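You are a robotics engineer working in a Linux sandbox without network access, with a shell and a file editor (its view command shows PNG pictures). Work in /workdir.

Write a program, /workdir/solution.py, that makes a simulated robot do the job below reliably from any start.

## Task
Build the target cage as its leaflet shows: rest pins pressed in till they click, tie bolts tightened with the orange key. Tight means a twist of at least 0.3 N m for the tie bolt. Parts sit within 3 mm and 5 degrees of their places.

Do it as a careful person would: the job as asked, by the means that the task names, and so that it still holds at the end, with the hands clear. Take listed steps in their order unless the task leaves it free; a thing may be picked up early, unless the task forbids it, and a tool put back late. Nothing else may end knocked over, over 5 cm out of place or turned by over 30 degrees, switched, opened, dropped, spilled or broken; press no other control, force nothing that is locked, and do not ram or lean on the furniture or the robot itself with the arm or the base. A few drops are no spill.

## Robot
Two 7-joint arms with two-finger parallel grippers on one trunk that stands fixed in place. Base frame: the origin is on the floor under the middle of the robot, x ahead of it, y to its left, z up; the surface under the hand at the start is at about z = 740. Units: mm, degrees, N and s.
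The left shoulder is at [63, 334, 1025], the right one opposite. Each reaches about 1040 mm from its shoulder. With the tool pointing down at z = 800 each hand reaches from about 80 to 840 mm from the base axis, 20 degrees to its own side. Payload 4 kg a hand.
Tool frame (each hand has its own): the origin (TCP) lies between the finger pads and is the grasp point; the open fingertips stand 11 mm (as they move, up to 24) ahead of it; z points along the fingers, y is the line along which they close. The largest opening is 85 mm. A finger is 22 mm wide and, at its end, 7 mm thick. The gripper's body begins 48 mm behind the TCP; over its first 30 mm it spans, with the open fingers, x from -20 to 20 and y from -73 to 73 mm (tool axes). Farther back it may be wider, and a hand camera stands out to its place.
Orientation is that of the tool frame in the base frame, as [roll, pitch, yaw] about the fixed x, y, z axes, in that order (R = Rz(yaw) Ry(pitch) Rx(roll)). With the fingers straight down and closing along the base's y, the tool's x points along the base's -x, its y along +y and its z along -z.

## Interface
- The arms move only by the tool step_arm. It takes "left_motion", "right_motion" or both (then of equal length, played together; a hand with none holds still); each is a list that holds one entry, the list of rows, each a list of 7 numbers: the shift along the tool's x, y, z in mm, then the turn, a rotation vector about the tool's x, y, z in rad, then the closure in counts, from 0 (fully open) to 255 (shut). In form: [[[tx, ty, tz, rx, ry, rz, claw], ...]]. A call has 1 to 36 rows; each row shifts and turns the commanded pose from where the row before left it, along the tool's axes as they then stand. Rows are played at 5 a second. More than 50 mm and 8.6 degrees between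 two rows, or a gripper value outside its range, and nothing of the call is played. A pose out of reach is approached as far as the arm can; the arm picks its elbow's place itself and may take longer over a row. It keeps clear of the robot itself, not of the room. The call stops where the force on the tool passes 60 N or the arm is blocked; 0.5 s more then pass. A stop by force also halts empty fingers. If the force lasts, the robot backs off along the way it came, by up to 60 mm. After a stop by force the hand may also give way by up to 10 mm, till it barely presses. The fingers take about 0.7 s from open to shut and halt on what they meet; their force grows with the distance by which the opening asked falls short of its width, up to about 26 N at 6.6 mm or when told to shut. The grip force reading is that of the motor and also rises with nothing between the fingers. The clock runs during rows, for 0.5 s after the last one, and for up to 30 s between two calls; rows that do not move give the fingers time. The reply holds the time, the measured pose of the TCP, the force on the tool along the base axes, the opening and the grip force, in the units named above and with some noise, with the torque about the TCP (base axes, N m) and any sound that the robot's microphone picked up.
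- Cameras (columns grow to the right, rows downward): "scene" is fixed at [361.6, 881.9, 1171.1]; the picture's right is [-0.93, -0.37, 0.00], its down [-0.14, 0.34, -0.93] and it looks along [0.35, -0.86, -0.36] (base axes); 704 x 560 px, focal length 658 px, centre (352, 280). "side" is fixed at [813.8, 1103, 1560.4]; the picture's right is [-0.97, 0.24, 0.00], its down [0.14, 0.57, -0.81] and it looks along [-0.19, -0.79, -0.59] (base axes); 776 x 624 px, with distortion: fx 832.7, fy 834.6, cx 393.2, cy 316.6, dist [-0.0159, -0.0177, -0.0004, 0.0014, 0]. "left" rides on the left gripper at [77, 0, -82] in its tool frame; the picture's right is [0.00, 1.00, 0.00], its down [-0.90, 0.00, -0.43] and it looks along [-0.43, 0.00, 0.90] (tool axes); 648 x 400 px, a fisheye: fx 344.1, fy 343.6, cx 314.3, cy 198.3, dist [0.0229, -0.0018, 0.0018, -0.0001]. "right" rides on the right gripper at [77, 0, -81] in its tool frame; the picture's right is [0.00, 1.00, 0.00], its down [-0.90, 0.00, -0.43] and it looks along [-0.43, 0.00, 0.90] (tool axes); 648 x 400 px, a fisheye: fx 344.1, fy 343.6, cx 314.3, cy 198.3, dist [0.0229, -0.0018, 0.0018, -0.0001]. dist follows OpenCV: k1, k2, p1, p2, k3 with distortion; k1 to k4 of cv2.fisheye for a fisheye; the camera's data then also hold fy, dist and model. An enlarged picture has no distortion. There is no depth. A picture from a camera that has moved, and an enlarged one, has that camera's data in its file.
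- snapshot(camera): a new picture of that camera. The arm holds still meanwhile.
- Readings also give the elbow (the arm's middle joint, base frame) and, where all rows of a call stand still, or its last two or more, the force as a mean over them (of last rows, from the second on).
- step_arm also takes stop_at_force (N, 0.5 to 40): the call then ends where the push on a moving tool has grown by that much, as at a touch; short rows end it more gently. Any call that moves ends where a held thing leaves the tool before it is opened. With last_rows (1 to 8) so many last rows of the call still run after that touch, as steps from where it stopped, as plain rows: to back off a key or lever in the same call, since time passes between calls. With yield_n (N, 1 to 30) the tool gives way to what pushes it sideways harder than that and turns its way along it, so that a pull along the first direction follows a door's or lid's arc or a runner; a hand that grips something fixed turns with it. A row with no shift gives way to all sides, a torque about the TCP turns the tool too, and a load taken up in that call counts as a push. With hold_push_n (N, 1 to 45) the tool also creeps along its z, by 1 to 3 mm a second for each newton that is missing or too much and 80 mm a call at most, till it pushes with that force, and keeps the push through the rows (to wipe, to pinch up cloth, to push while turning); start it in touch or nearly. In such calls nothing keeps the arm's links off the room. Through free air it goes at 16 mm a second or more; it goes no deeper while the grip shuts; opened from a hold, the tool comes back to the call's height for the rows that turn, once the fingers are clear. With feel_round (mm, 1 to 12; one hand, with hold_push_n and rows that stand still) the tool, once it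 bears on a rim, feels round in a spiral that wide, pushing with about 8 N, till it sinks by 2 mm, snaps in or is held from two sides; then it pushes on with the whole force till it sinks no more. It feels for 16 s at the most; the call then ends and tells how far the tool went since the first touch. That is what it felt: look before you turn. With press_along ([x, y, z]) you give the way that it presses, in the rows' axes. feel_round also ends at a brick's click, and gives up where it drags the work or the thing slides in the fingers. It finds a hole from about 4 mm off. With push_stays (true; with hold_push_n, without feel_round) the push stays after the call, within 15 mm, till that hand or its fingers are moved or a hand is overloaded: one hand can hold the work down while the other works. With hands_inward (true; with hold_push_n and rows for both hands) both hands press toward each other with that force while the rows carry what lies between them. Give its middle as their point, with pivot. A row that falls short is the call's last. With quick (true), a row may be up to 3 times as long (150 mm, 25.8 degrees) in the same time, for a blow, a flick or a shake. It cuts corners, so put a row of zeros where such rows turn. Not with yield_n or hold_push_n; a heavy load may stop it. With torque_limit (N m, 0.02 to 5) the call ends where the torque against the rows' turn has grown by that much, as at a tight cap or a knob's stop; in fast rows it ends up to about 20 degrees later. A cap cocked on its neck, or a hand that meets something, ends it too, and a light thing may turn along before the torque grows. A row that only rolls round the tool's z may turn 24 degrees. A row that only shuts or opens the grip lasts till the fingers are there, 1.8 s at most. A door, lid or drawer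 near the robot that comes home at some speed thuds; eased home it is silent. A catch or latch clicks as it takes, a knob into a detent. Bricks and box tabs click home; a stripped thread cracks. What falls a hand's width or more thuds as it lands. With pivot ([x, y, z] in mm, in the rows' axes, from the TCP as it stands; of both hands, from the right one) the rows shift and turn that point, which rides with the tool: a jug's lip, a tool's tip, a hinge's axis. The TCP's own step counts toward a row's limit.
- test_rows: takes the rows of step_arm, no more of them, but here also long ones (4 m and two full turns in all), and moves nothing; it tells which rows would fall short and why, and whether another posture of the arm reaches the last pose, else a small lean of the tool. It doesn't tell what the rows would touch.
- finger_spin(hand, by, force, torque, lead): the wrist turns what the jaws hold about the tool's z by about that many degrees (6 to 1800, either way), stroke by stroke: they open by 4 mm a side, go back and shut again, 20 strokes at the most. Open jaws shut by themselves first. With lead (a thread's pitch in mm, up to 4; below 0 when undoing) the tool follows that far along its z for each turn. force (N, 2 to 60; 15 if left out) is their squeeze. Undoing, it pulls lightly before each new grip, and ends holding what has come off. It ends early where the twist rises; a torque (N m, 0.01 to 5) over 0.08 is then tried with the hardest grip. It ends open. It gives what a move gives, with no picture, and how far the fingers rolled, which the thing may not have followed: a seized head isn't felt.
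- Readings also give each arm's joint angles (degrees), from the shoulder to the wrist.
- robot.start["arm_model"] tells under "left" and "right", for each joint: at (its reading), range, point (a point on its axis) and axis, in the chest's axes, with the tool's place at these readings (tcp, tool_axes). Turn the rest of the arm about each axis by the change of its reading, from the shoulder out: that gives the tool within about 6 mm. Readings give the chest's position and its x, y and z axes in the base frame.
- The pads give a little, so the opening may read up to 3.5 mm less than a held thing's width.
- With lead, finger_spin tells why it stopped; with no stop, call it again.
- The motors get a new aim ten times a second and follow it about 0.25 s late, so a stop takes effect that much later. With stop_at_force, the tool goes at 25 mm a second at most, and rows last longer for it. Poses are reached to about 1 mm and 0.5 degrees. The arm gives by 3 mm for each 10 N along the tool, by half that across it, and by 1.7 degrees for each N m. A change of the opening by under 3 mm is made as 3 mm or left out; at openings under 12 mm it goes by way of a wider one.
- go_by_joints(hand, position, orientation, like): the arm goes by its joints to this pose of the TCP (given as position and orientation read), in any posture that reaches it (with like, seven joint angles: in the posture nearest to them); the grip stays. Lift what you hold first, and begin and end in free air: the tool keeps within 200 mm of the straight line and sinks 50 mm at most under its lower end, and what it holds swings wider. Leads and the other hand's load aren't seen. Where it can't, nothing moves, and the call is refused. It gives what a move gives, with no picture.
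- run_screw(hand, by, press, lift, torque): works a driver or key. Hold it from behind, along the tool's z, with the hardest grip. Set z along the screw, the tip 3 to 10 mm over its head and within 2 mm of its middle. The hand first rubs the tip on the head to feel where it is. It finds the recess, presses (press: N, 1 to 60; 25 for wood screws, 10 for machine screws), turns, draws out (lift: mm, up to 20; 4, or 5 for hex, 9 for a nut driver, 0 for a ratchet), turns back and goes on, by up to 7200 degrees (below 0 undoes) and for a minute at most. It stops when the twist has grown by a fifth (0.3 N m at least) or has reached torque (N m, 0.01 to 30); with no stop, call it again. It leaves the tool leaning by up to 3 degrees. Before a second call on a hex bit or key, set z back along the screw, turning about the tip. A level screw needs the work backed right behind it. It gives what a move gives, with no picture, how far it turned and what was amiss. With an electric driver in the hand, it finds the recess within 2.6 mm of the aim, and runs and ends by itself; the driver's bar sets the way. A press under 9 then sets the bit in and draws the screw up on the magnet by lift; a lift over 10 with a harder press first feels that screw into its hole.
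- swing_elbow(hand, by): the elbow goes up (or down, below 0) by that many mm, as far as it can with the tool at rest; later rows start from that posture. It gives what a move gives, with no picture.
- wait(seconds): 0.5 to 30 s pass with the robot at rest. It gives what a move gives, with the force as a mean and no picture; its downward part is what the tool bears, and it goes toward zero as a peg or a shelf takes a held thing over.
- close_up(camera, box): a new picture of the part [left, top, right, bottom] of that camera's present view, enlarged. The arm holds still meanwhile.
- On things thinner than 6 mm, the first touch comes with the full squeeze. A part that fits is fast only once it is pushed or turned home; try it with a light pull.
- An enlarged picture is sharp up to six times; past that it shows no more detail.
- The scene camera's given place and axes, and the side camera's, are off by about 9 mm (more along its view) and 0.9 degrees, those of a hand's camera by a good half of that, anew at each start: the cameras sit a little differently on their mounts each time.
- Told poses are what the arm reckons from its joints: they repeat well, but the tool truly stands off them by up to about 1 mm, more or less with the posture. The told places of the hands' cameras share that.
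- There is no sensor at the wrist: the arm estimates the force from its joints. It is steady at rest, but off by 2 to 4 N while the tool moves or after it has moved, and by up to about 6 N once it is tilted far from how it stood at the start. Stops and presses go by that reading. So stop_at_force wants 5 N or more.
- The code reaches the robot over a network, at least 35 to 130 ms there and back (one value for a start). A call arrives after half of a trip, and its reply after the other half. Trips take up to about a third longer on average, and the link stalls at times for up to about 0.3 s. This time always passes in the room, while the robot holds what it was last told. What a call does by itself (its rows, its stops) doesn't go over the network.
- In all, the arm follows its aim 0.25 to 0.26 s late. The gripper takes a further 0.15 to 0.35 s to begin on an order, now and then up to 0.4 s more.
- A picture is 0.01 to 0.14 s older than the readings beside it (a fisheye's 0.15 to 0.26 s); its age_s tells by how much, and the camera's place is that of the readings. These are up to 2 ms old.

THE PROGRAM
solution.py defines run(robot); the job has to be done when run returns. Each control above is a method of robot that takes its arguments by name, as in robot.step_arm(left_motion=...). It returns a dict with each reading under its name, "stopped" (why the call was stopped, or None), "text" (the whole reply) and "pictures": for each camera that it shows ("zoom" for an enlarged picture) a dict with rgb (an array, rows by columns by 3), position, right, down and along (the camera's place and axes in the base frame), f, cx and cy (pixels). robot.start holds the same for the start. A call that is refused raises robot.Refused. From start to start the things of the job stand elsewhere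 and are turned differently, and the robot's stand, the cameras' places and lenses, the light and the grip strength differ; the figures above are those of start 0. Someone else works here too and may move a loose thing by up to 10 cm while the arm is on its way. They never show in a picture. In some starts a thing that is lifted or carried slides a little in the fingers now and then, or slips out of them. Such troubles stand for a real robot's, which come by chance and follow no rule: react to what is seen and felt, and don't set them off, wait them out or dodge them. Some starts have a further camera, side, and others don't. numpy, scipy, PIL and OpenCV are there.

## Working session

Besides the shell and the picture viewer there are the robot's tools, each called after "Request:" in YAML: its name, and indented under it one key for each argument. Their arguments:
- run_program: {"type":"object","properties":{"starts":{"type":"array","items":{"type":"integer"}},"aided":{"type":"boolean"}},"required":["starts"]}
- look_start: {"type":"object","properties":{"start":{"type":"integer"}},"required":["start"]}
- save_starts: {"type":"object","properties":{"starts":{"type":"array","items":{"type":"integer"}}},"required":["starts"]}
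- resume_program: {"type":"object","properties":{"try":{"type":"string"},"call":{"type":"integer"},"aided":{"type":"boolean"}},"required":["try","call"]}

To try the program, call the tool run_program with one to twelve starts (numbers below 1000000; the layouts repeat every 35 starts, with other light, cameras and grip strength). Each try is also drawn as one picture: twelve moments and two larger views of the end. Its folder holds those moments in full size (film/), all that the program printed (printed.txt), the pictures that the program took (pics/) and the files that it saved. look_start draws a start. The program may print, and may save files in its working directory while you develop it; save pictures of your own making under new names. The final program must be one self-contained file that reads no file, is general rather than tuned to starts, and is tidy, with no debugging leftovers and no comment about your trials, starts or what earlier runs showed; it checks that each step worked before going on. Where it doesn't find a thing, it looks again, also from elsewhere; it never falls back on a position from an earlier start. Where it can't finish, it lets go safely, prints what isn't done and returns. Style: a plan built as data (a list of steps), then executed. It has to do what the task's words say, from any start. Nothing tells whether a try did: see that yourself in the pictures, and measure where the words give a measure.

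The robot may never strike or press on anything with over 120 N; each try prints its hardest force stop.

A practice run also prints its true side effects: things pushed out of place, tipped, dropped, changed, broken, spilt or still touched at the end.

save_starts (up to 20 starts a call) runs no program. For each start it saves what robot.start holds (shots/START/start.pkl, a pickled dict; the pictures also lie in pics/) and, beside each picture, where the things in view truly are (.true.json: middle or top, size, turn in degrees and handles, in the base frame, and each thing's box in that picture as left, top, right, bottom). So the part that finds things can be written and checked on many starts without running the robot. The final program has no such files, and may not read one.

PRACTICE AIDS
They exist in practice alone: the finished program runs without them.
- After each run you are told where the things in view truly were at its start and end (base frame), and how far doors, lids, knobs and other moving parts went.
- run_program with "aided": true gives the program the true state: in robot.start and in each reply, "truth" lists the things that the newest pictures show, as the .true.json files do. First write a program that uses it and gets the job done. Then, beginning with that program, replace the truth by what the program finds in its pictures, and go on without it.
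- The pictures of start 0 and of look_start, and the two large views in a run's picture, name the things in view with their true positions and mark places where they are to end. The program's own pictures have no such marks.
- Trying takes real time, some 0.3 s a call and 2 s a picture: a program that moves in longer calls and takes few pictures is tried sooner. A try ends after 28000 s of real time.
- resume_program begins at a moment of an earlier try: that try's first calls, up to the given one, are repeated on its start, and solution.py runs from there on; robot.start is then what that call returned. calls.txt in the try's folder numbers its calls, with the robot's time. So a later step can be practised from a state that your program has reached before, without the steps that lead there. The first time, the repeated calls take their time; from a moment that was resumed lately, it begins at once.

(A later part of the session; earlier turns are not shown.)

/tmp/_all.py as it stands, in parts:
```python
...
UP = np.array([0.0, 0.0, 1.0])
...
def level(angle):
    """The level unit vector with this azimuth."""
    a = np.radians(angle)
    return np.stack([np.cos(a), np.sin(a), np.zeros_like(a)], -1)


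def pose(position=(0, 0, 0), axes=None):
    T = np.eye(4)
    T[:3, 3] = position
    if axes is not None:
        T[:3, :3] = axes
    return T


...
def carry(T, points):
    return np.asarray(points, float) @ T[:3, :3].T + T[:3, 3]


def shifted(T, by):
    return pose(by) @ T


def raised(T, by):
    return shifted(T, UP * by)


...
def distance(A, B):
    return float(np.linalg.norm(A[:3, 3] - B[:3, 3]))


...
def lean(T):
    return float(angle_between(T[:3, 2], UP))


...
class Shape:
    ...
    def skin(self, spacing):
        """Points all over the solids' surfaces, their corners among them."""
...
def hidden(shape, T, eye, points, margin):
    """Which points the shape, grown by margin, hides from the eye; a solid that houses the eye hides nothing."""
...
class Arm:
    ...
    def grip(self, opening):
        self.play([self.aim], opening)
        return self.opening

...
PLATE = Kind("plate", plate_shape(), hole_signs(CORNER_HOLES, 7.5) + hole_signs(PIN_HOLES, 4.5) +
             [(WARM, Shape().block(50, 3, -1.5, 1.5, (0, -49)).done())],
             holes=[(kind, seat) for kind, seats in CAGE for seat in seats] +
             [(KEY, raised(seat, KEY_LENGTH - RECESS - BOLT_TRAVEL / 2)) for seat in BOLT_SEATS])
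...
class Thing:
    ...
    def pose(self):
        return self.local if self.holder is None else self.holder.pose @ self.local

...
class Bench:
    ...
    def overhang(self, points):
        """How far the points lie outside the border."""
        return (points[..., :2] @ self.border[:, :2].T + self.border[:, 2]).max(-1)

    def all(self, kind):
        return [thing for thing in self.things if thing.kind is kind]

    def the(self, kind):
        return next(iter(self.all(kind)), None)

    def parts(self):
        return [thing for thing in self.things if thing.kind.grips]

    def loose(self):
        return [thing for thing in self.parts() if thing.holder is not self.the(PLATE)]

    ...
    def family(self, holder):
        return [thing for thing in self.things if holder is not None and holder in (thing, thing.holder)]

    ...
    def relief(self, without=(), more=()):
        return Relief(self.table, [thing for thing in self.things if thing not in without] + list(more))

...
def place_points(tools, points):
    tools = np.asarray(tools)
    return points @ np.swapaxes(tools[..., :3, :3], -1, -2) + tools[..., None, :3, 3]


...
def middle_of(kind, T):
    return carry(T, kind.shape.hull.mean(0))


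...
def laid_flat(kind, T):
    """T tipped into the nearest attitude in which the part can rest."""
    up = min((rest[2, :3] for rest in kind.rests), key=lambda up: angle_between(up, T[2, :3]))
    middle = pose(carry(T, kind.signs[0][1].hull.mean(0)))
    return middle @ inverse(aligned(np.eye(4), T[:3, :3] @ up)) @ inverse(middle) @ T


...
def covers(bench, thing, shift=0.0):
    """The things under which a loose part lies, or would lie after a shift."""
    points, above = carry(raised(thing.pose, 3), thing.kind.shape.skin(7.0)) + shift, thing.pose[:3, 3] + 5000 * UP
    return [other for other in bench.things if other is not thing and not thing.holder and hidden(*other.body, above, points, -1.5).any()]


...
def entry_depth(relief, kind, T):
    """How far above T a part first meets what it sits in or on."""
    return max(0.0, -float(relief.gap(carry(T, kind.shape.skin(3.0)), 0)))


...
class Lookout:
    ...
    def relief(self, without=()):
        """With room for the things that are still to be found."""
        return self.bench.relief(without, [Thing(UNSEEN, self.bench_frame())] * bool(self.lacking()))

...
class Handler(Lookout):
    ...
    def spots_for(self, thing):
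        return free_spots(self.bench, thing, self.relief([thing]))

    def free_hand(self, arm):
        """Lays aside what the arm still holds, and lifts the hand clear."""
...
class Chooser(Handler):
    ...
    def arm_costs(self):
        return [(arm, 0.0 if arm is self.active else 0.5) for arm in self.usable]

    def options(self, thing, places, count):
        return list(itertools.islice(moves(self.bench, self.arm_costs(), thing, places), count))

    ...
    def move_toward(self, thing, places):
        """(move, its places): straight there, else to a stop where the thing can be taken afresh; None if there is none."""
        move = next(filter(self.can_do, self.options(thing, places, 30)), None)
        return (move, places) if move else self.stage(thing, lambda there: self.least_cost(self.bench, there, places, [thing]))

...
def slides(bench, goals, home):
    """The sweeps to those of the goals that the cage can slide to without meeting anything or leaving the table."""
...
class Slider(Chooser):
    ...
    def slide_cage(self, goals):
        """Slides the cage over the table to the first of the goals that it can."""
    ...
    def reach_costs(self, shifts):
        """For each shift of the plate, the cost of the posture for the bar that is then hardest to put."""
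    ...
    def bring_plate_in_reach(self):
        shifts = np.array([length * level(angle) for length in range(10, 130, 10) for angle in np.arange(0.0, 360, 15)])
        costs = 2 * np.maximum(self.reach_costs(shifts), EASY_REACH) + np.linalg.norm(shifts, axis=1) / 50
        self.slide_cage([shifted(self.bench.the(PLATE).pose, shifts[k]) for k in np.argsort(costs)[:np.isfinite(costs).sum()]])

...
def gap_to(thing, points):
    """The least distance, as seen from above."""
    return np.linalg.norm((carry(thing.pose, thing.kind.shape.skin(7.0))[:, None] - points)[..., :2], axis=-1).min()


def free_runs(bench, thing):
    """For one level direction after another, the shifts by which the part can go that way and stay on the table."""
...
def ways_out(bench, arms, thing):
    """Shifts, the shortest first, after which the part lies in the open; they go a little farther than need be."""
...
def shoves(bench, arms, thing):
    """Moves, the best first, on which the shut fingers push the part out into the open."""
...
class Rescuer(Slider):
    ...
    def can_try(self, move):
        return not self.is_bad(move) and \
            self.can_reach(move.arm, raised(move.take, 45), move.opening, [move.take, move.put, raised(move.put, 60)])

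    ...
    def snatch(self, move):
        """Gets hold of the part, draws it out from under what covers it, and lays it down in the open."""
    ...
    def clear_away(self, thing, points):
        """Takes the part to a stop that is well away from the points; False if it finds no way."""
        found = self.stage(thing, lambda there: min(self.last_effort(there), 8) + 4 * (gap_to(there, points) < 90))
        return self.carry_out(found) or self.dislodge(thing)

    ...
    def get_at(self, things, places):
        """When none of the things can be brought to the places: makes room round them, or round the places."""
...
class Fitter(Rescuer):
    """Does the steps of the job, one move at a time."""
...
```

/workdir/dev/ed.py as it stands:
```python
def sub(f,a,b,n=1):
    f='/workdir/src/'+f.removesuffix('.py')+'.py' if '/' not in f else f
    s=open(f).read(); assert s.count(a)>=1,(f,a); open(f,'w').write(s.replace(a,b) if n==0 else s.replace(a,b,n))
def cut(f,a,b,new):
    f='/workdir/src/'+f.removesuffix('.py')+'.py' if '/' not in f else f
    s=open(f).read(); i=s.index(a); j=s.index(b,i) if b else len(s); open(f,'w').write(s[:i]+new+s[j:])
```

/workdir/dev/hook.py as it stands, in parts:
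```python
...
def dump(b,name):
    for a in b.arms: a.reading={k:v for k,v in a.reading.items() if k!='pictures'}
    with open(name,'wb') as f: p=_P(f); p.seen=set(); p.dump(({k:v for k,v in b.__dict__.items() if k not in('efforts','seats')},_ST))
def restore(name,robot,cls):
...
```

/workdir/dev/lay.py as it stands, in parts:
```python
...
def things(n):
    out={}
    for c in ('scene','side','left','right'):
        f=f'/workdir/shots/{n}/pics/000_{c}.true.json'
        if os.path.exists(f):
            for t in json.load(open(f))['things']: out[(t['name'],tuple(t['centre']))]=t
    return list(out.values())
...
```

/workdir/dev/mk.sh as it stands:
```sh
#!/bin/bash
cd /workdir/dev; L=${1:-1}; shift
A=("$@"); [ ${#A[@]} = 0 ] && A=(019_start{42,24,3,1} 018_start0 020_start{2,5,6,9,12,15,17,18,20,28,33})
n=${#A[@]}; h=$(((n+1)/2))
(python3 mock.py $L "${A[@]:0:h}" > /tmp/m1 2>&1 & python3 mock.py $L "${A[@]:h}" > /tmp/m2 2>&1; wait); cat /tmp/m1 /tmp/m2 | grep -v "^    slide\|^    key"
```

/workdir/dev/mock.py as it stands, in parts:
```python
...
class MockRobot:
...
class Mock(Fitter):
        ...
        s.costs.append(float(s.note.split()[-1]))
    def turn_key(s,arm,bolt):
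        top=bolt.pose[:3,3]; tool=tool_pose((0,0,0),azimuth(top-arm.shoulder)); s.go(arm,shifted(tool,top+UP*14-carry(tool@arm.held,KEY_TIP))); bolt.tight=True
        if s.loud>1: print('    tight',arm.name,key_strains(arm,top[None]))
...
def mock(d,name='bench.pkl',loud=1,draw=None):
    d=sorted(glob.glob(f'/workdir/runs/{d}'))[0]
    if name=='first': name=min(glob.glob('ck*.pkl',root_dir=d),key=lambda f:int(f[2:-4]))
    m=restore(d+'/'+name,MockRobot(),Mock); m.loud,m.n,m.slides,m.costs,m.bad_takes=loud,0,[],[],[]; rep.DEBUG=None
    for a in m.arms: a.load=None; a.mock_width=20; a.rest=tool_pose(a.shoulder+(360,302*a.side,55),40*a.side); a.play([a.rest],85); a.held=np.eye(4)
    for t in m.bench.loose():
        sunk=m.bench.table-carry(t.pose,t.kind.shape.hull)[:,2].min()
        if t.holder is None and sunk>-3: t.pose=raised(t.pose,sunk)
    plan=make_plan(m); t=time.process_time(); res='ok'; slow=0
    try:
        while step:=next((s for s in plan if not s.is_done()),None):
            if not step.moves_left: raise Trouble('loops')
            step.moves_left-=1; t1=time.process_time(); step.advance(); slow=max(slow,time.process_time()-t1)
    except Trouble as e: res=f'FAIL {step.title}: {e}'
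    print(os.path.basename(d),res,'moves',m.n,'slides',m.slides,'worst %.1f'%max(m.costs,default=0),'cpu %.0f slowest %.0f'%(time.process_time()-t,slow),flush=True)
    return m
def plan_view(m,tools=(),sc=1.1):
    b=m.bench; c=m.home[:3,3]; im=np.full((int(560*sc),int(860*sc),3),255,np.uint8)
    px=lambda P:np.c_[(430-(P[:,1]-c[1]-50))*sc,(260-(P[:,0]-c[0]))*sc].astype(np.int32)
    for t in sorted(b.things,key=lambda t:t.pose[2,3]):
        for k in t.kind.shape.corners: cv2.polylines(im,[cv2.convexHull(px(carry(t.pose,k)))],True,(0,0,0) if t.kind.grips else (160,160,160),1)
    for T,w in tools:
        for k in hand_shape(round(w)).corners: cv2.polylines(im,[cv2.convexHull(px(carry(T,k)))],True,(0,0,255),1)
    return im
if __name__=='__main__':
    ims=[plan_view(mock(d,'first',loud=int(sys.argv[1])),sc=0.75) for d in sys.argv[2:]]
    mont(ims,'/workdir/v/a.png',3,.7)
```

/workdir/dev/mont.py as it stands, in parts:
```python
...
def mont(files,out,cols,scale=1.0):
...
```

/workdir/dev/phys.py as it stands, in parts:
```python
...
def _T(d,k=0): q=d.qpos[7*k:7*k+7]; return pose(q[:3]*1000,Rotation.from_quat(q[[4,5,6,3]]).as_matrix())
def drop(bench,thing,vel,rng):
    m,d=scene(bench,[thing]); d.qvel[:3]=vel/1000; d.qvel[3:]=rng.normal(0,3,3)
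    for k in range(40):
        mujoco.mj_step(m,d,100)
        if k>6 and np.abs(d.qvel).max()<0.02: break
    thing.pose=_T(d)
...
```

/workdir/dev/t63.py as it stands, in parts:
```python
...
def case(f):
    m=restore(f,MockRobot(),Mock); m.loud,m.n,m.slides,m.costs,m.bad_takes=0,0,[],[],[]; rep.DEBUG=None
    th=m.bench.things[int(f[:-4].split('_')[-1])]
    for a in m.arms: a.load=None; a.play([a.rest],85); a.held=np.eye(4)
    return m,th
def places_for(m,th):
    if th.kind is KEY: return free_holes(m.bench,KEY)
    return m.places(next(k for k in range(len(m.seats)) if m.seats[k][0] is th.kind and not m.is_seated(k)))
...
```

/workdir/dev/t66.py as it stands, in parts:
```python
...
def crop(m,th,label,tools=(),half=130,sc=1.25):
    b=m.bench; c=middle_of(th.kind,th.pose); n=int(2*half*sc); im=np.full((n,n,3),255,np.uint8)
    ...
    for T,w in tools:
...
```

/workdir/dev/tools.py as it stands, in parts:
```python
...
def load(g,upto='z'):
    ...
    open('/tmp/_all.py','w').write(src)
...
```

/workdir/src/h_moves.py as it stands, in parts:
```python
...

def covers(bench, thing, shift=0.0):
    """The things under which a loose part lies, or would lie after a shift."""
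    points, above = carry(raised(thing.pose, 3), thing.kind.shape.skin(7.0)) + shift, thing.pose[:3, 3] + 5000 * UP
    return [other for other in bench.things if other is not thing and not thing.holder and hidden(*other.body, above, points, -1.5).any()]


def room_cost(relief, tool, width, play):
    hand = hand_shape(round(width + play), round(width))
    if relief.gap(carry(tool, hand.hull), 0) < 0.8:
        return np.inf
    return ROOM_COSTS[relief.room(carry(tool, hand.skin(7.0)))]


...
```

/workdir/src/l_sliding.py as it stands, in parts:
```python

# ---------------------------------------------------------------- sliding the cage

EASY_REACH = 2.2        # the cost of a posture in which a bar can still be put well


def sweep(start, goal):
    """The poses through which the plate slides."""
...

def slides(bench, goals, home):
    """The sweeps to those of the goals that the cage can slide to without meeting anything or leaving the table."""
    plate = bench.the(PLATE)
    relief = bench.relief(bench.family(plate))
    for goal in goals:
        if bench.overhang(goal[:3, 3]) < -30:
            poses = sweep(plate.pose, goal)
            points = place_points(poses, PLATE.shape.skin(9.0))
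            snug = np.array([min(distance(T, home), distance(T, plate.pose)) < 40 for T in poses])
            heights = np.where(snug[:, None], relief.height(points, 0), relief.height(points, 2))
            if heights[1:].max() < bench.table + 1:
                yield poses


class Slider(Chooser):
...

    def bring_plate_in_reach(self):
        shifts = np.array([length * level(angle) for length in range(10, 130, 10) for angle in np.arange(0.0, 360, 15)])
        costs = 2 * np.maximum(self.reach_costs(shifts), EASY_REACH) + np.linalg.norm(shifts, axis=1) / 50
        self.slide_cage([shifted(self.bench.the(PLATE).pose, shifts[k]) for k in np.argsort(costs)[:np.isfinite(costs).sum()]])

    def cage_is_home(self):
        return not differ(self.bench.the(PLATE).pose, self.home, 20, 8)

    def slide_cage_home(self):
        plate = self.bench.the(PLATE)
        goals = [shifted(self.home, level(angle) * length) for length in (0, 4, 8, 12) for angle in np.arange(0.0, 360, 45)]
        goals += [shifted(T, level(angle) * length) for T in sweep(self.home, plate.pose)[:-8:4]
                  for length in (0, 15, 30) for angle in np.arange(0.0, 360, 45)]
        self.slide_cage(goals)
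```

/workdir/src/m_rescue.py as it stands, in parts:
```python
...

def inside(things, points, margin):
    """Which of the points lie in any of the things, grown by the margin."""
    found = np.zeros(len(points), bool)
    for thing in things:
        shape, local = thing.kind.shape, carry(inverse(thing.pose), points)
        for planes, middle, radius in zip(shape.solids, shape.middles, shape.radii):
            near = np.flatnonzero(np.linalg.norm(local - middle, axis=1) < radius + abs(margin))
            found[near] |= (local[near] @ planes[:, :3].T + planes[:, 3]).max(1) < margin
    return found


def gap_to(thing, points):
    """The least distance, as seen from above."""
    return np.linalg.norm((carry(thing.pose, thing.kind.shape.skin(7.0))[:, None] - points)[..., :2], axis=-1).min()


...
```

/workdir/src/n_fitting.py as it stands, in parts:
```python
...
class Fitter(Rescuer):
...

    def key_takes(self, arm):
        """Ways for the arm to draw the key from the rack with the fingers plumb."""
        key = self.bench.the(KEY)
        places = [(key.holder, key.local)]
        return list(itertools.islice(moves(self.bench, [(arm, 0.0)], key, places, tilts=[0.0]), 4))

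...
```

```bash
cd /workdir/dev; cat > p.py <<'EOF'
from ed import *
sub('/workdir/dev/mock.py','''    def turn_key(s,arm,bolt):''','''    def snatch(s,move):
        import phys
        arm,th=move.arm,move.thing; s.acts.append('draw' if distance(move.take,move.put)>1 else 'snatch'); arm.mock_width=move.hold.grip.width
        if s.loud: print('    SNATCH',th.kind.name,th.pose[:3,3].round(),move.cost)
        s.shown.append((th.pose.copy(),[(move.take,move.opening),(move.put,move.hold.grip.width)]))
        Fitter.snatch(s,move); s.bench.things.append(th); s.is_sure=True
        th.pose=shifted(laid_flat(th.kind,th.pose),(0,0,0)); th.pose=raised(th.pose,entry_depth(s.bench.relief([th]),th.kind,raised(th.pose,-60))-59); phys.drop(s.bench,th,np.zeros(3),np.random.default_rng(0),0); s.free_hand(arm)
    def shove(s,move):
        import phys
        arm,th=move.arm,move.thing; s.acts.append('shove'); arm.mock_width=0
        if s.loud: print('    SHOVE',th.kind.name,th.pose[:3,3].round(),(move.put-move.take)[:3,3].round(),move.cost)
        s.shown.append((th.pose.copy(),[(move.take,0),(move.put,0)]))
        Fitter.shove(s,move); s.bench.things.append(th); s.is_sure=True
        if phys.shove(s.bench,th,[move.take,move.put],0): s.acts[-1]+='!'
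        s.free_hand(arm)
    def turn_key(s,arm,bolt):''')
sub('/workdir/dev/mock.py',"m.loud,m.n,m.slides,m.costs,m.bad_takes=loud,0,[],[],[];","m.loud,m.n,m.slides,m.costs,m.bad_takes,m.acts,m.shown=loud,0,[],[],[],[],[];")
sub('/workdir/dev/mock.py',"'slides',m.slides,","'slides',m.slides,m.acts,")
sub('/workdir/dev/t63.py',"m.loud,m.n,m.slides,m.costs,m.bad_takes=0,0,[],[],[];","m.loud,m.n,m.slides,m.costs,m.bad_takes,m.acts,m.shown=0,0,[],[],[],[],[];")
sub('/workdir/dev/phys.py',"def drop(bench,thing,vel,rng):","def drop(bench,thing,vel,rng,spin=3):")
sub('/workdir/dev/phys.py',"rng.normal(0,3,3)","rng.normal(0,1,3)*spin")
sub('/workdir/dev/mock.py',"if __name__=='__main__':\n","if __name__=='__main__':\n    sys.modules['mock']=sys.modules['__main__']\n")
EOF
python3 p.py; cd ..; dev/mk.sh 1 019_start24 020_start20 020_start18
```

```text
    post l [844. 257.] lean 90 tilt 25 w 25+6 cost 1.2 -> table [612. 294.]
    post l [685. 352.] lean 90 tilt 10 w 25+12 cost 0.3 -> table [572. 154.]
    short bar l [627.   2.] lean 0 tilt 15 w 24+6 cost 2.1 -> table [712. 294.]
    SNATCH post [757. 180. 753.] 0.7837276872428975
019_start24 ok moves 23 slides [[-209, -15, 30], [209, 15, -30]] ['draw'] worst 2.1 cpu 26 slowest 4
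020_start20 ok moves 20 slides [[-141, -51, 0], [141, 51, 0]] [] worst 2.2 cpu 13 slowest 3
    post l [651.  83.] lean 80 tilt -10 w 25+12 cost 1.8 -> post stand [669. 147.]
020_start18 ok moves 21 slides [[-132, -28, 0], [132, 28, 0]] [] worst 1.9 cpu 16 slowest 3
```

```bash
cd /workdir/dev; cat > t70.py <<'EOF'
from t66 import *
m=restore(glob.glob('/workdir/runs/019_start24')[0]+'/'+min(glob.glob('ck*.pkl',root_dir='/workdir/runs/019_start24'),key=lambda f:int(f[2:-4])),MockRobot(),Mock)
for t in m.bench.loose():
    c=covers(m.bench,t)
    if c: print(t.kind.name,t.pose[:3,3].round(),lean(t.pose),[(o.kind.name,o.pose[:3,3].round()) for o in c]); th=t
mont([crop(m,th,'',sc=2.5)],'/workdir/v/a.png',1,1)
EOF
python3 t70.py
```

```text
post [757. 180. 754.] 95.51509120165439 [('plate', array([712.,  54., 754.]))]
post [685. 352. 750.] 90.29530329843661 [('post stand', array([689., 275., 752.]))]
```

View /workdir/v/a.png

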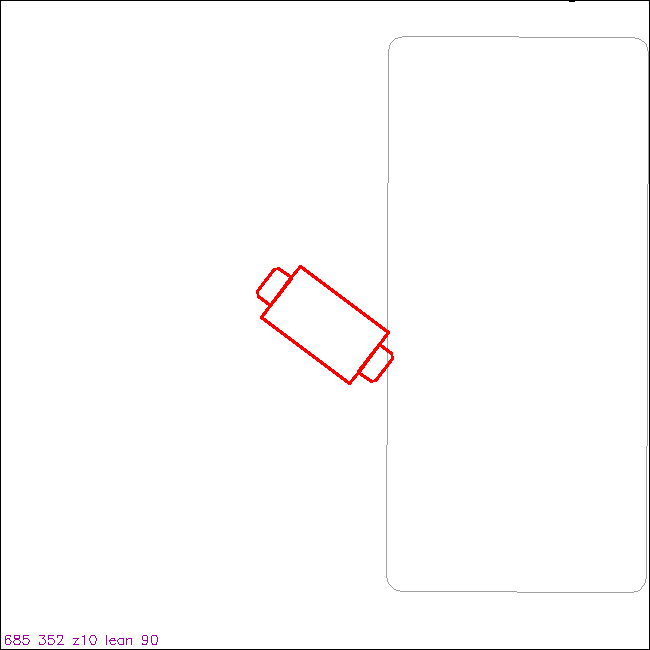

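```bash
cd /workdir/dev; cat > p.py <<'EOF'
from ed import *
s=open('/workdir/src/m_rescue.py').read(); ins=s[s.index('def inside('):s.index('def gap_to')]
cut('m_rescue','def inside(','def gap_to','')
cut('h_moves','def covers(','def room_cost',ins+'''def covers(bench, thing, shift=0.0):
    """The parts under which a loose part lies, or would lie after a shift."""
    points, above = carry(raised(thing.pose, 2), thing.kind.shape.skin(7.0)) + shift, thing.pose[:3, 3] + 5000 * UP
    return [other for other in bench.parts() if other is not thing and not thing.holder and
            (under := hidden(*other.body, above, points, -1.5)).any() and not inside([other], points[under], 0).all()]


''')
EOF
python3 p.py; cd ..;  time dev/mk.sh 0 019_start{42,24,3,1} 018_start0 020_start{2,5,6,9,12,15,17,18,20,28,33} 024_start{10,11,13,14,16,19,21,22,23,26,4,8}
```

```text
019_start42 ok moves 23 slides [] [] worst 1.9 cpu 13 slowest 4
019_start24 ok moves 23 slides [[-209, -15, 30], [209, 15, -30]] [] worst 2.3 cpu 26 slowest 3
019_start3 ok moves 21 slides [[-205, -44, 0], [205, 44, 0]] [] worst 1.4 cpu 14 slowest 3
019_start1 ok moves 21 slides [[-183, -67, 0], [183, 67, 0]] [] worst 3.0 cpu 37 slowest 7
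018_start0 ok moves 21 slides [[-106, 56, 0], [106, -56, 0]] [] worst 2.6 cpu 33 slowest 8
020_start2 ok moves 22 slides [[-147, -31, 0], [147, 31, 0]] [] worst 2.5 cpu 19 slowest 6
020_start5 ok moves 22 slides [[-103, 22, 0], [103, -22, 0]] [] worst 2.2 cpu 16 slowest 4
020_start6 ok moves 22 slides [[-73, 16, 0], [73, -16, 0]] [] worst 1.7 cpu 16 slowest 4
020_start9 ok moves 20 slides [[-66, -35, 0], [66, 35, 0]] [] worst 1.4 cpu 12 slowest 3
020_start12 ok moves 21 slides [] [] worst 1.9 cpu 16 slowest 3
020_start15 ok moves 21 slides [[-141, -51, 0], [141, 51, 0]] [] worst 1.9 cpu 14 slowest 4
020_start17 ok moves 22 slides [[-132, 28, 0], [132, -28, 0]] [] worst 1.8 cpu 17 slowest 4
020_start18 ok moves 21 slides [[-132, -28, 0], [132, 28, 0]] [] worst 1.9 cpu 14 slowest 3
020_start20 ok moves 20 slides [[-141, -51, 0], [141, 51, 0]] [] worst 2.2 cpu 12 slowest 3
020_start28 FAIL stand an upper post (4 of 4): there is no way to bring a post to its place moves 15 slides [[-9, 5, 0]] ['snatch'] worst 3.9 cpu 33 slowest 4
020_start33 ok moves 21 slides [[-66, 35, 0], [66, -35, 0]] [] worst 1.5 cpu 12 slowest 3
024_start10 FAIL bring the plate within reach: there is no way to slide the cage moves 3 slides [] [] worst 0.1 cpu 8 slowest 5
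024_start11 ok moves 21 slides [[-132, -28, 0], [132, 28, 0]] [] worst 1.6 cpu 15 slowest 4
024_start13 ok moves 20 slides [[-239, -17, 0], [239, 17, 0]] [] worst 1.2 cpu 14 slowest 4
024_start14 ok moves 21 slides [[-90, 6, 0], [90, -6, 0]] [] worst 1.8 cpu 14 slowest 4
Traceback (most recent call last):
  File "/workdir/dev/mock.py", line 75, in <module>
    ims=[plan_view(mock(d,'first',loud=int(sys.argv[1])),sc=0.75) for d in sys.argv[2:]]
                   ~~~~^^^^^^^^^^^^^^^^^^^^^^^^^^^^^^^^^
  File "/workdir/dev/mock.py", line 51, in mock
    if name=='first': name=min(glob.glob('ck*.pkl',root_dir=d),key=lambda f:int(f[2:-4]))
                           ~~~^^^^^^^^^^^^^^^^^^^^^^^^^^^^^^^^^^^^^^^^^^^^^^^^^^^^^^^^^^^
ValueError: min() iterable argument is empty
real	4m24.350s
user	5m57.453s
sys	0m1.866s
```

```bash
cd /workdir; dev/mk.sh 1 020_start28 024_start10; cd dev; cat > t70.py <<'EOF'
from t66 import *
m=mock('024_start10','first',0)
sh=np.array([l*level(a) for l in (0,10,20,30,50,80) for a in (150.,180.,210.)]); print(m.reach_costs(sh).round(1).reshape(-1,3))
m2=mock('020_start28','first',0)
mont([plan_view(m,sc=.9),plan_view(m2,sc=.9)],'/workdir/v/a.png',2,1)
EOF
python3 t70.py
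```

```text
    long bar r [474. -37.] lean 0 tilt 30 w 24+12 cost 3.9 -> table [625. 232.]
    SNATCH post [684. 304. 760.] 1.8410154467844506
    post r [685. 252.] lean 90 tilt 25 w 25+12 cost 1.1 -> table [505. -48.]
    short bar r [581.  95.] lean 0 tilt 10 w 24+12 cost 0.9 -> table [505. -28.]
020_start28 FAIL stand an upper post (4 of 4): there is no way to bring a post to its place moves 15 slides [[-9, 5, 0]] ['snatch'] worst 3.9 cpu 33 slowest 4
024_start10 FAIL bring the plate within reach: there is no way to slide the cage moves 3 slides [] [] worst 0.1 cpu 8 slowest 5
024_start10 FAIL bring the plate within reach: there is no way to slide the cage moves 3 slides [] [] worst 0.1 cpu 8 slowest 6
[[inf inf inf]
 [inf inf inf]
 [inf inf inf]
 [1.4 1.3 1.4]
 [0.8 0.7 0.9]
 [0.4 0.3 0.5]]
020_start28 FAIL stand an upper post (4 of 4): there is no way to bring a post to its place moves 15 slides [[-9, 5, 0]] ['snatch'] worst 3.9 cpu 36 slowest 5
```

View /workdir/v/a.png

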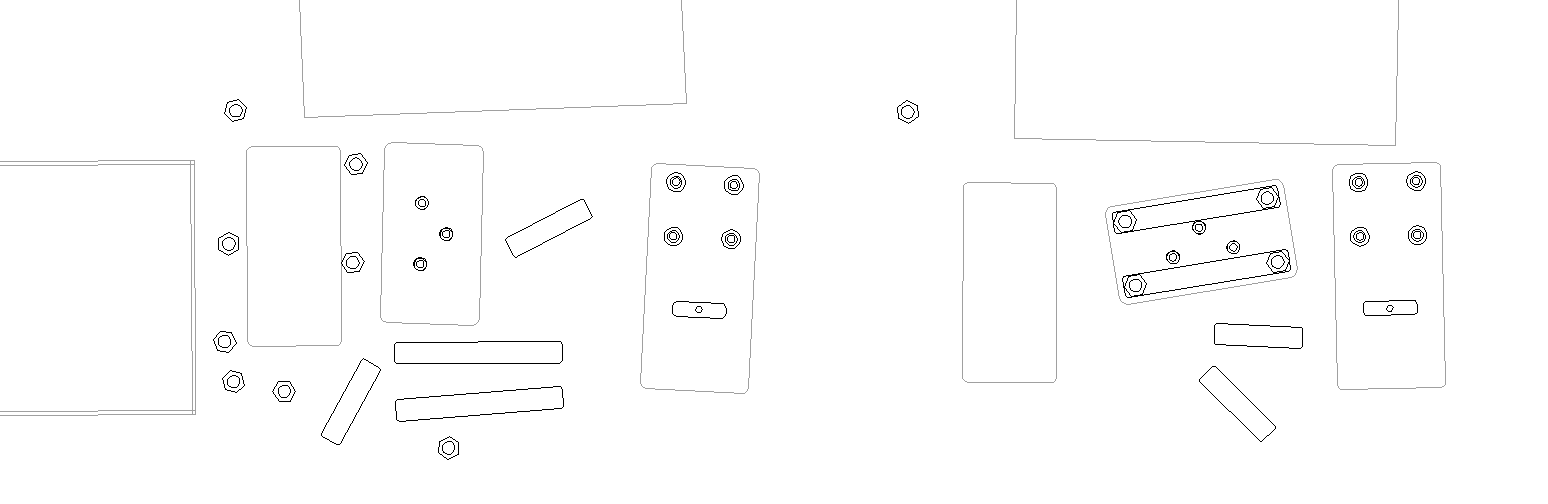

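```bash
cd /workdir/dev; cat > p.py <<'EOF'
from ed import *
cut('l_sliding','    def bring_plate_in_reach','    def cage_is_home','')
sub('l_sliding','''EASY_REACH = 2.2        # the cost of a posture in which a bar can still be put well


''','')
sub('l_sliding','''sliding the cage

''','''sliding the cage

''')
sub('n_fitting','''    def key_takes''','''    def bring_plate_in_reach(self):
        """One more move toward that: a part out of the plate's way, or the slide itself."""
        plate, loose = self.bench.the(PLATE), [thing for thing in self.bench.loose() if not thing.holder]
        shifts = np.array([length * level(angle) for length in range(10, 130, 10) for angle in np.arange(0.0, 360, 15)])
        costs = 2 * self.reach_costs(shifts) + np.linalg.norm(shifts, axis=1) / 25
        goals = [shifted(plate.pose, shifts[k]) for k in np.argsort(costs)[:np.isfinite(costs).sum()]]
        for poses in itertools.islice(slides(self.bench, goals, self.home, loose), 1):
            points = place_points(poses, PLATE.shape.skin(9.0)).reshape(-1, 3)[::3]
            if any(self.clear_away(thing, points) for thing in loose if gap_to(thing, points) < 15):
                return
        self.slide_cage(goals)

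    def key_takes''')
sub('l_sliding','def slides(bench, goals, home):','def slides(bench, goals, home, without=()):')
sub('l_sliding','bench.relief(bench.family(plate))\n    for goal','bench.relief([*bench.family(plate), *without])\n    for goal')
EOF
python3 p.py; cd ..; dev/mk.sh 1 024_start10; grep -h "seat \|sight" runs/020_start28/log.txt | cut -c1-150 | head -20; ls runs/*start28* -d
```

```text
    long bar l [569.  69.] lean 0 tilt 15 w 24+12 cost 0.8 -> table [601. -59.]
    short bar l [514. 211.] lean 0 tilt 10 w 24+12 cost 0.6 -> table [661. 301.]
    short bar l [707.  -9.] lean 0 tilt 25 w 24+12 cost 0.1 -> table [731. -19.]
024_start10 ok moves 23 slides [[-50, 0, 0], [-120, -154, 30], [170, 154, -30]] [] worst 1.2 cpu 28 slowest 6
Traceback (most recent call last):
  File "/workdir/dev/mock.py", line 76, in <module>
    mont(ims,'/workdir/v/a.png',3,.7)
    ~~~~^^^^^^^^^^^^^^^^^^^^^^^^^^^^^
  File "/workdir/dev/mont.py", line 4, in mont
    h=max(i.shape[0] for i in ims);w=max(i.shape[1] for i in ims)
ValueError: max() iterable argument is empty
[  93|   4|t42|c22|v4] seat right [-1.7, 1.7, -4.7] [0.25, 0.05, -0.07] plate [694.1, 7.2, 753.6] -80.8 0.09 off [0.0, 0.0, 0.0] [0.4, 0.6, 0.6, 0.6, 
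[ 444|  62|t214|c125|v41] seat right [0.1, -0.2, -0.1] [-0.01, 0.01, -0.1] plate [694.0, 7.0, 753.7] -80.6 0.1 off [0.0, 0.0, 0.0] [0.3, 0.6, 0.4]
runs/014_start28
runs/020_start28
```

```bash
cd /workdir; grep -v "load\|holder" runs/020_start28/log.txt | head -12 | cut -c1-170; cd dev; cat > t71.py <<'EOF'
from t63 import *
import random,traceback
def rescue(f):
    m,th=case(f); r='loops'
    try:
        for i in range(6):
            places=places_for(m,th)
            if m.move_toward(th,places): r='ok'; break
            n=len(m.acts); k=m.n
            m.get_at([th],places)
            if len(m.acts)==n: m.acts.append('clear')
    except Trouble as e: r='covered' if covers(m.bench,th) else str(e)[:16]
    except Exception as e: traceback.print_exc(); r='EXC'
    return m,th,r
if __name__=='__main__':
    R={}
    for f in ('/tmp/sec0.pkl','/tmp/sec1.pkl') if len(sys.argv)<4 else sys.argv[3:]: R.update(pickle.load(open(f,'rb')))
    fs=sorted(f for f,v in R.items() if v[1]!='ok'); random.seed(1); random.shuffle(fs); i=int(sys.argv[1]); out={}; t0=time.time()
    for f in fs[i::2]:
        t=time.process_time(); m,th,r=rescue(f)
        out[f]=(th.kind.name,r,' '.join(m.acts),time.process_time()-t)
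        if time.time()-t0>int(sys.argv[2]): break
    pickle.dump(out,open(f'/tmp/{"thr" if len(sys.argv)<4 else "fou"}{i}.pkl','wb')); print(len(fs),len(out))
EOF
cat > t72.py <<'EOF'
import pickle,sys,collections
R={}
for f in sys.argv[1:]: R.update(pickle.load(open(f,'rb')))
for k in sorted({v[0] for v in R.values()}):
    vs=[v for v in R.values() if v[0]==k]
    print(k,len(vs),'ok',sum(v[1]=='ok' for v in vs),'cpu %.0f max %.0f'%(sum(v[3] for v in vs)/len(vs),max(v[3] for v in vs)),collections.Counter((v[1],v[2]) for v in vs).most_common(14))
EOF
(python3 t71.py 0 400 & python3 t71.py 1 400; wait) 2>&1 | tail -30; python3 t72.py /tmp/thr?.pkl
```

```text
[   8|   2|t4|c2|v-1] unwind right [-32.3, 1.0, -51.1, 101.6, 0.8, 77.7, 161.0] [346.23, -232.32, 1069.89]
[  19|   2|t13|c3|v-1] unwound right [-34.5, 22.5, 9.5, 72.1, -3.9, 85.7, 3.8]
[  27|   2|t17|c5|v-1] unwind left [-96.9, 14.8, -113.4, 106.4, 13.5, 80.0, 160.3] [322.14, 317.36, 1070.0]
[  40|   2|t26|c6|v-1] unwound left [-35.5, 22.7, 7.7, 71.8, -3.2, 86.0, 3.1]
[  93|   4|t42|c22|v4] seat right [-1.7, 1.7, -4.7] [0.25, 0.05, -0.07] plate [694.1, 7.2, 753.6] -80.8 0.09 off [0.0, 0.0, 0.0] [0.4, 0.6, 0.6, 0.6, 0.2]
[  99|   4|t47|c24|v4] unwind right [-2.8, 33.1, 69.2, 73.0, 149.4, -93.5, -153.5] [423.12, -636.1, 1079.73]
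[ 113|   4|t60|c25|v4] unwound right [-34.8, 22.4, 8.9, 72.2, -3.5, 85.5, 3.4]
[ 215|  11|t98|c68|v24] unwind left [-5.7, 29.7, 60.7, 73.6, -25.8, 90.6, 22.8] [423.32, 635.93, 1079.66]
[ 222|  11|t102|c69|v24] unwound left [-34.0, 22.5, 10.3, 72.1, -4.2, 85.7, 3.7]
[ 260|  12|t119|c88|v30]   test_rows: right hand would fall short: row 6, 7, 8, 9 (row 6: joint 7 at its end (1 is at the shoulder); short by 9.0 mm and 4.0 degrees; an
[ 263|  12|t122|c90|v30] unwind right [82.7, 30.8, 57.2, 78.3, 143.3, -61.6, -153.4] [455.55, 135.15, 1069.6]
[ 275|  12|t132|c91|v30] unwound right [-34.3, 22.4, 9.7, 72.2, -3.8, 85.7, 3.8]
311 95
311 110
key 33 ok 19 cpu 6 max 30 [(('ok', 'snatch'), 17), (('loops', 'snatch snatch snatch snatch snatch snatch'), 5), (('covered', ''), 4), (('there is no way ', ''), 3), (('ok', 'draw'), 2), (('there is no way ', 'shove'), 1), (('covered', 'snatch'), 1)]
long bar 29 ok 28 cpu 2 max 14 [(('ok', 'snatch'), 16), (('ok', 'shove'), 4), (('ok', 'shove snatch'), 4), (('ok', 'draw shove shove'), 1), (('ok', 'shove! snatch'), 1), (('ok', 'shove!'), 1), (('there is no way ', 'draw shove clear'), 1), (('ok', 'clear shove shove snatch'), 1)]
post 54 ok 43 cpu 3 max 17 [(('ok', 'snatch'), 39), (('there is no way ', ''), 5), (('covered', ''), 4), (('covered', 'clear clear'), 1), (('there is no way ', 'clear'), 1), (('ok', 'shove clear'), 1), (('ok', 'clear snatch'), 1), (('ok', 'draw'), 1), (('ok', 'shove'), 1)]
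rest pin 12 ok 10 cpu 3 max 6 [(('ok', 'snatch'), 9), (('there is no way ', 'shove'), 1), (('covered', ''), 1), (('ok', 'draw'), 1)]
short bar 19 ok 16 cpu 2 max 3 [(('ok', 'snatch'), 14), (('there is no way ', ''), 2), (('ok', 'shove'), 1), (('covered', ''), 1), (('ok', 'shove snatch'), 1)]
tie bolt 58 ok 24 cpu 5 max 28 [(('ok', 'snatch'), 17), (('there is no way ', ''), 14), (('covered', ''), 11), (('there is no way ', 'clear'), 4), (('ok', 'clear snatch'), 3), (('ok', 'draw'), 3), (('covered', 'clear'), 2), (('there is no way ', 'clear clear clear clear clear'), 1), (('covered', 'clear clear clear clear clear'), 1), (('ok', 'shove'), 1), (('loops', 'snatch snatch snatch snatch snatch snatch'), 1)]
```

```bash
cd /workdir/dev; python3 - <<'EOF'
import pickle,collections
R={}
for f in ('/tmp/res0.pkl','/tmp/res1.pkl'): R.update(pickle.load(open(f,'rb')))
print(collections.Counter(v[0] for v in R.values()))
EOF
python3 t66.py bolt 24 /tmp/thr0.pkl /tmp/thr1.pkl
```

```text
Counter({'post': 282, 'key': 181, 'tie bolt': 138, 'rest pin': 104, 'short bar': 92, 'long bar': 70})
```

View /workdir/v/a.png

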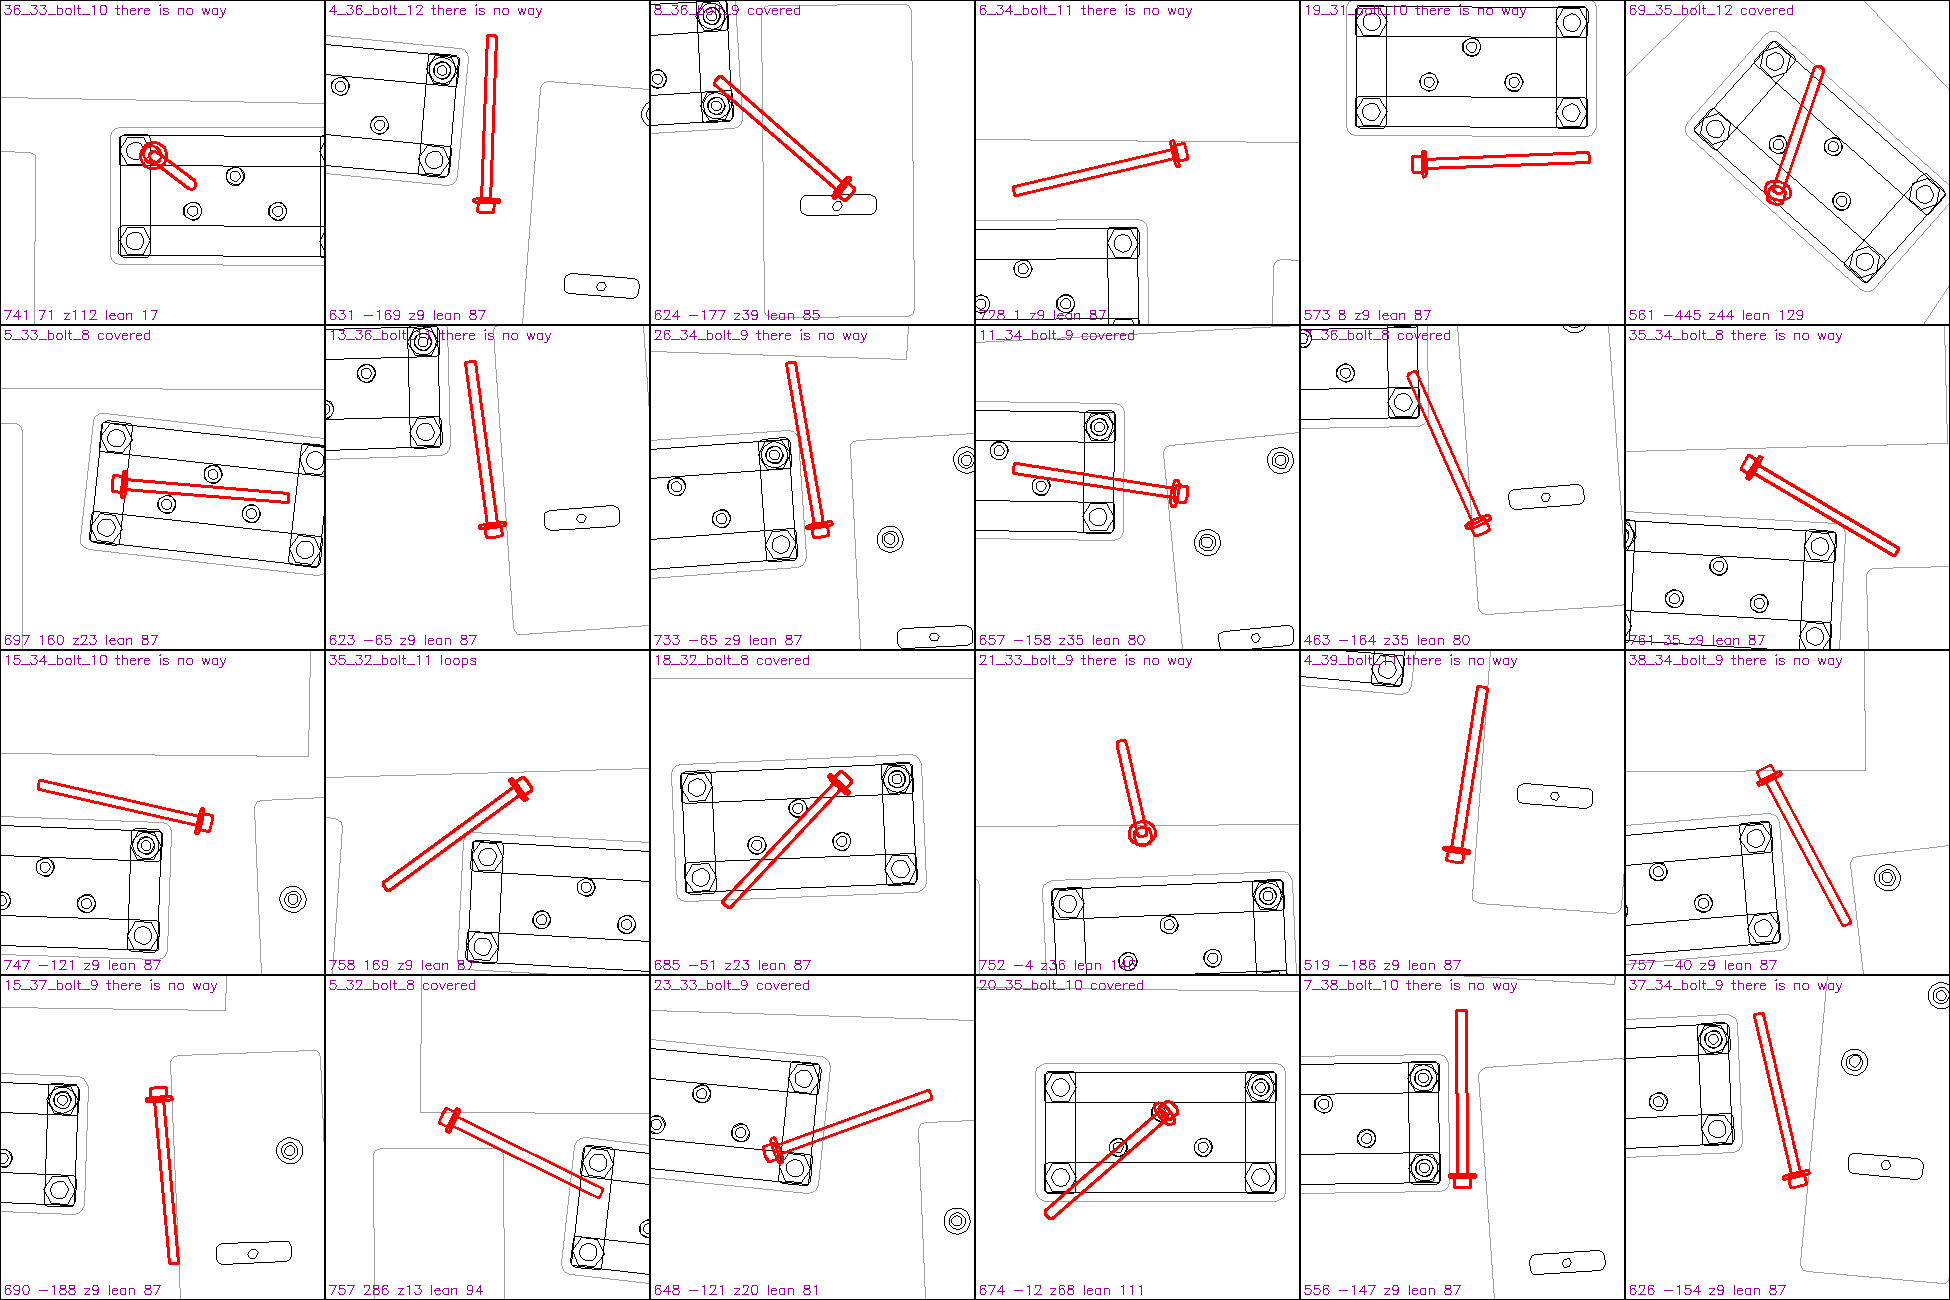

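```bash
cd /workdir/dev; cat > t70.py <<'EOF'
from t66 import *
for n in sys.argv[1:]:
    m,th=case(glob.glob(f'/tmp/drops/{n}*')[0]); arms=m.arm_costs()
    print(n,'runs',[len(s)*6 for s in free_runs(m.bench,th)],'overhang',m.bench.overhang(middle_of(th.kind,th.pose)).round())
    print('  ways',[s[:2].round().tolist() for s in ways_out(m.bench,arms,th)][:8])
    sh=list(itertools.islice(shoves(m.bench,arms,th),25)); print('  shoves',len(sh),sum(bool(m.can_try(s)) for s in sh), 'options',len(m.options(th,m.spots_for(th),1)))
EOF
python3 t70.py 19_31_bolt_10 4_39_bolt_11 4_36_bolt_12 13_36_bolt 15_37_bolt_9 7_38_bolt_10 6_34_bolt_11;  python3 t66.py post,bar,pin 18 /tmp/thr0.pkl /tmp/thr1.pkl
```

```text
19_31_bolt_10 runs [126, 132, 144, 198, 186, 186, 192, 198, 90, 72, 60, 54, 60, 42, 24, 18, 12, 12, 12, 12, 12, 18, 24, 66, 126, 126, 54, 60] overhang -131.0
  ways [[-48.0, -2.0], [-42.0, 22.0], [-47.0, 11.0], [-46.0, -14.0], [-41.0, -26.0], [-40.0, 37.0], [-37.0, -40.0], [-32.0, 51.0]]
  shoves 0 0 options 0
4_39_bolt_11 runs [96, 6, 0, 0, 0, 0, 0, 0, 0, 0, 0, 0, 12, 174, 108, 72, 60, 54, 54, 198, 198, 180, 132, 108, 102, 42, 6, 174] overhang -88.0
  ways [[17.0, 38.0], [7.0, 41.0], [-4.0, 42.0], [-15.0, 39.0], [30.0, 37.0], [-28.0, 39.0], [44.0, 32.0], [-42.0, 34.0]]
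  shoves 0 0 options 0
4_36_bolt_12 runs [198, 90, 48, 36, 30, 24, 24, 24, 30, 36, 60, 66, 60, 48, 24, 18, 18, 12, 12, 12, 18, 18, 30, 72, 198, 198, 60, 60] overhang -86.0
  ways [[-30.0, 1.0], [-30.0, -3.0], [-53.0, 8.0], [-57.0, 17.0], [-29.0, -7.0]]
  shoves 0 0 options 0
13_36_bolt runs [36, 6, 0, 0, 0, 0, 0, 0, 0, 0, 0, 12, 54, 42, 24, 18, 12, 12, 12, 12, 18, 24, 36, 180, 168, 12, 42, 60] overhang -133.0
  ways [[-89.0, 11.0], [-19.0, 15.0], [-33.0, 14.0], [-156.0, -2.0]]
  shoves 0 0 options 0
15_37_bolt_9 runs [66, 72, 78, 72, 60, 48, 48, 48, 60, 78, 198, 198, 30, 0, 0, 0, 0, 0, 0, 0, 0, 0, 0, 6, 18, 66, 198, 6] overhang -68.0
  ways [[-31.0, 44.0], [-46.0, 39.0], [-65.0, 30.0], [-14.0, 39.0], [-124.0, 22.0], [-144.0, 5.0]]
  shoves 0 0 options 0
7_38_bolt_10 runs [198, 42, 18, 12, 6, 6, 6, 6, 6, 12, 12, 24, 30, 6, 0, 0, 0, 0, 0, 0, 0, 0, 0, 30, 66, 126, 30, 12] overhang -72.0
  ways [[-198.0, -2.0]]
  shoves 0 0 options 0
6_34_bolt_11 runs [24, 12, 6, 6, 6, 6, 6, 6, 6, 12, 18, 198, 126, 42, 30, 24, 18, 18, 18, 18, 24, 36, 66, 132, 54, 18, 120, 60] overhang 46.0
  ways [[-17.0, -57.0], [-19.0, -31.0], [-18.0, -16.0], [-4.0, -126.0], [5.0, 168.0]]
  shoves 0 0 options 0
```

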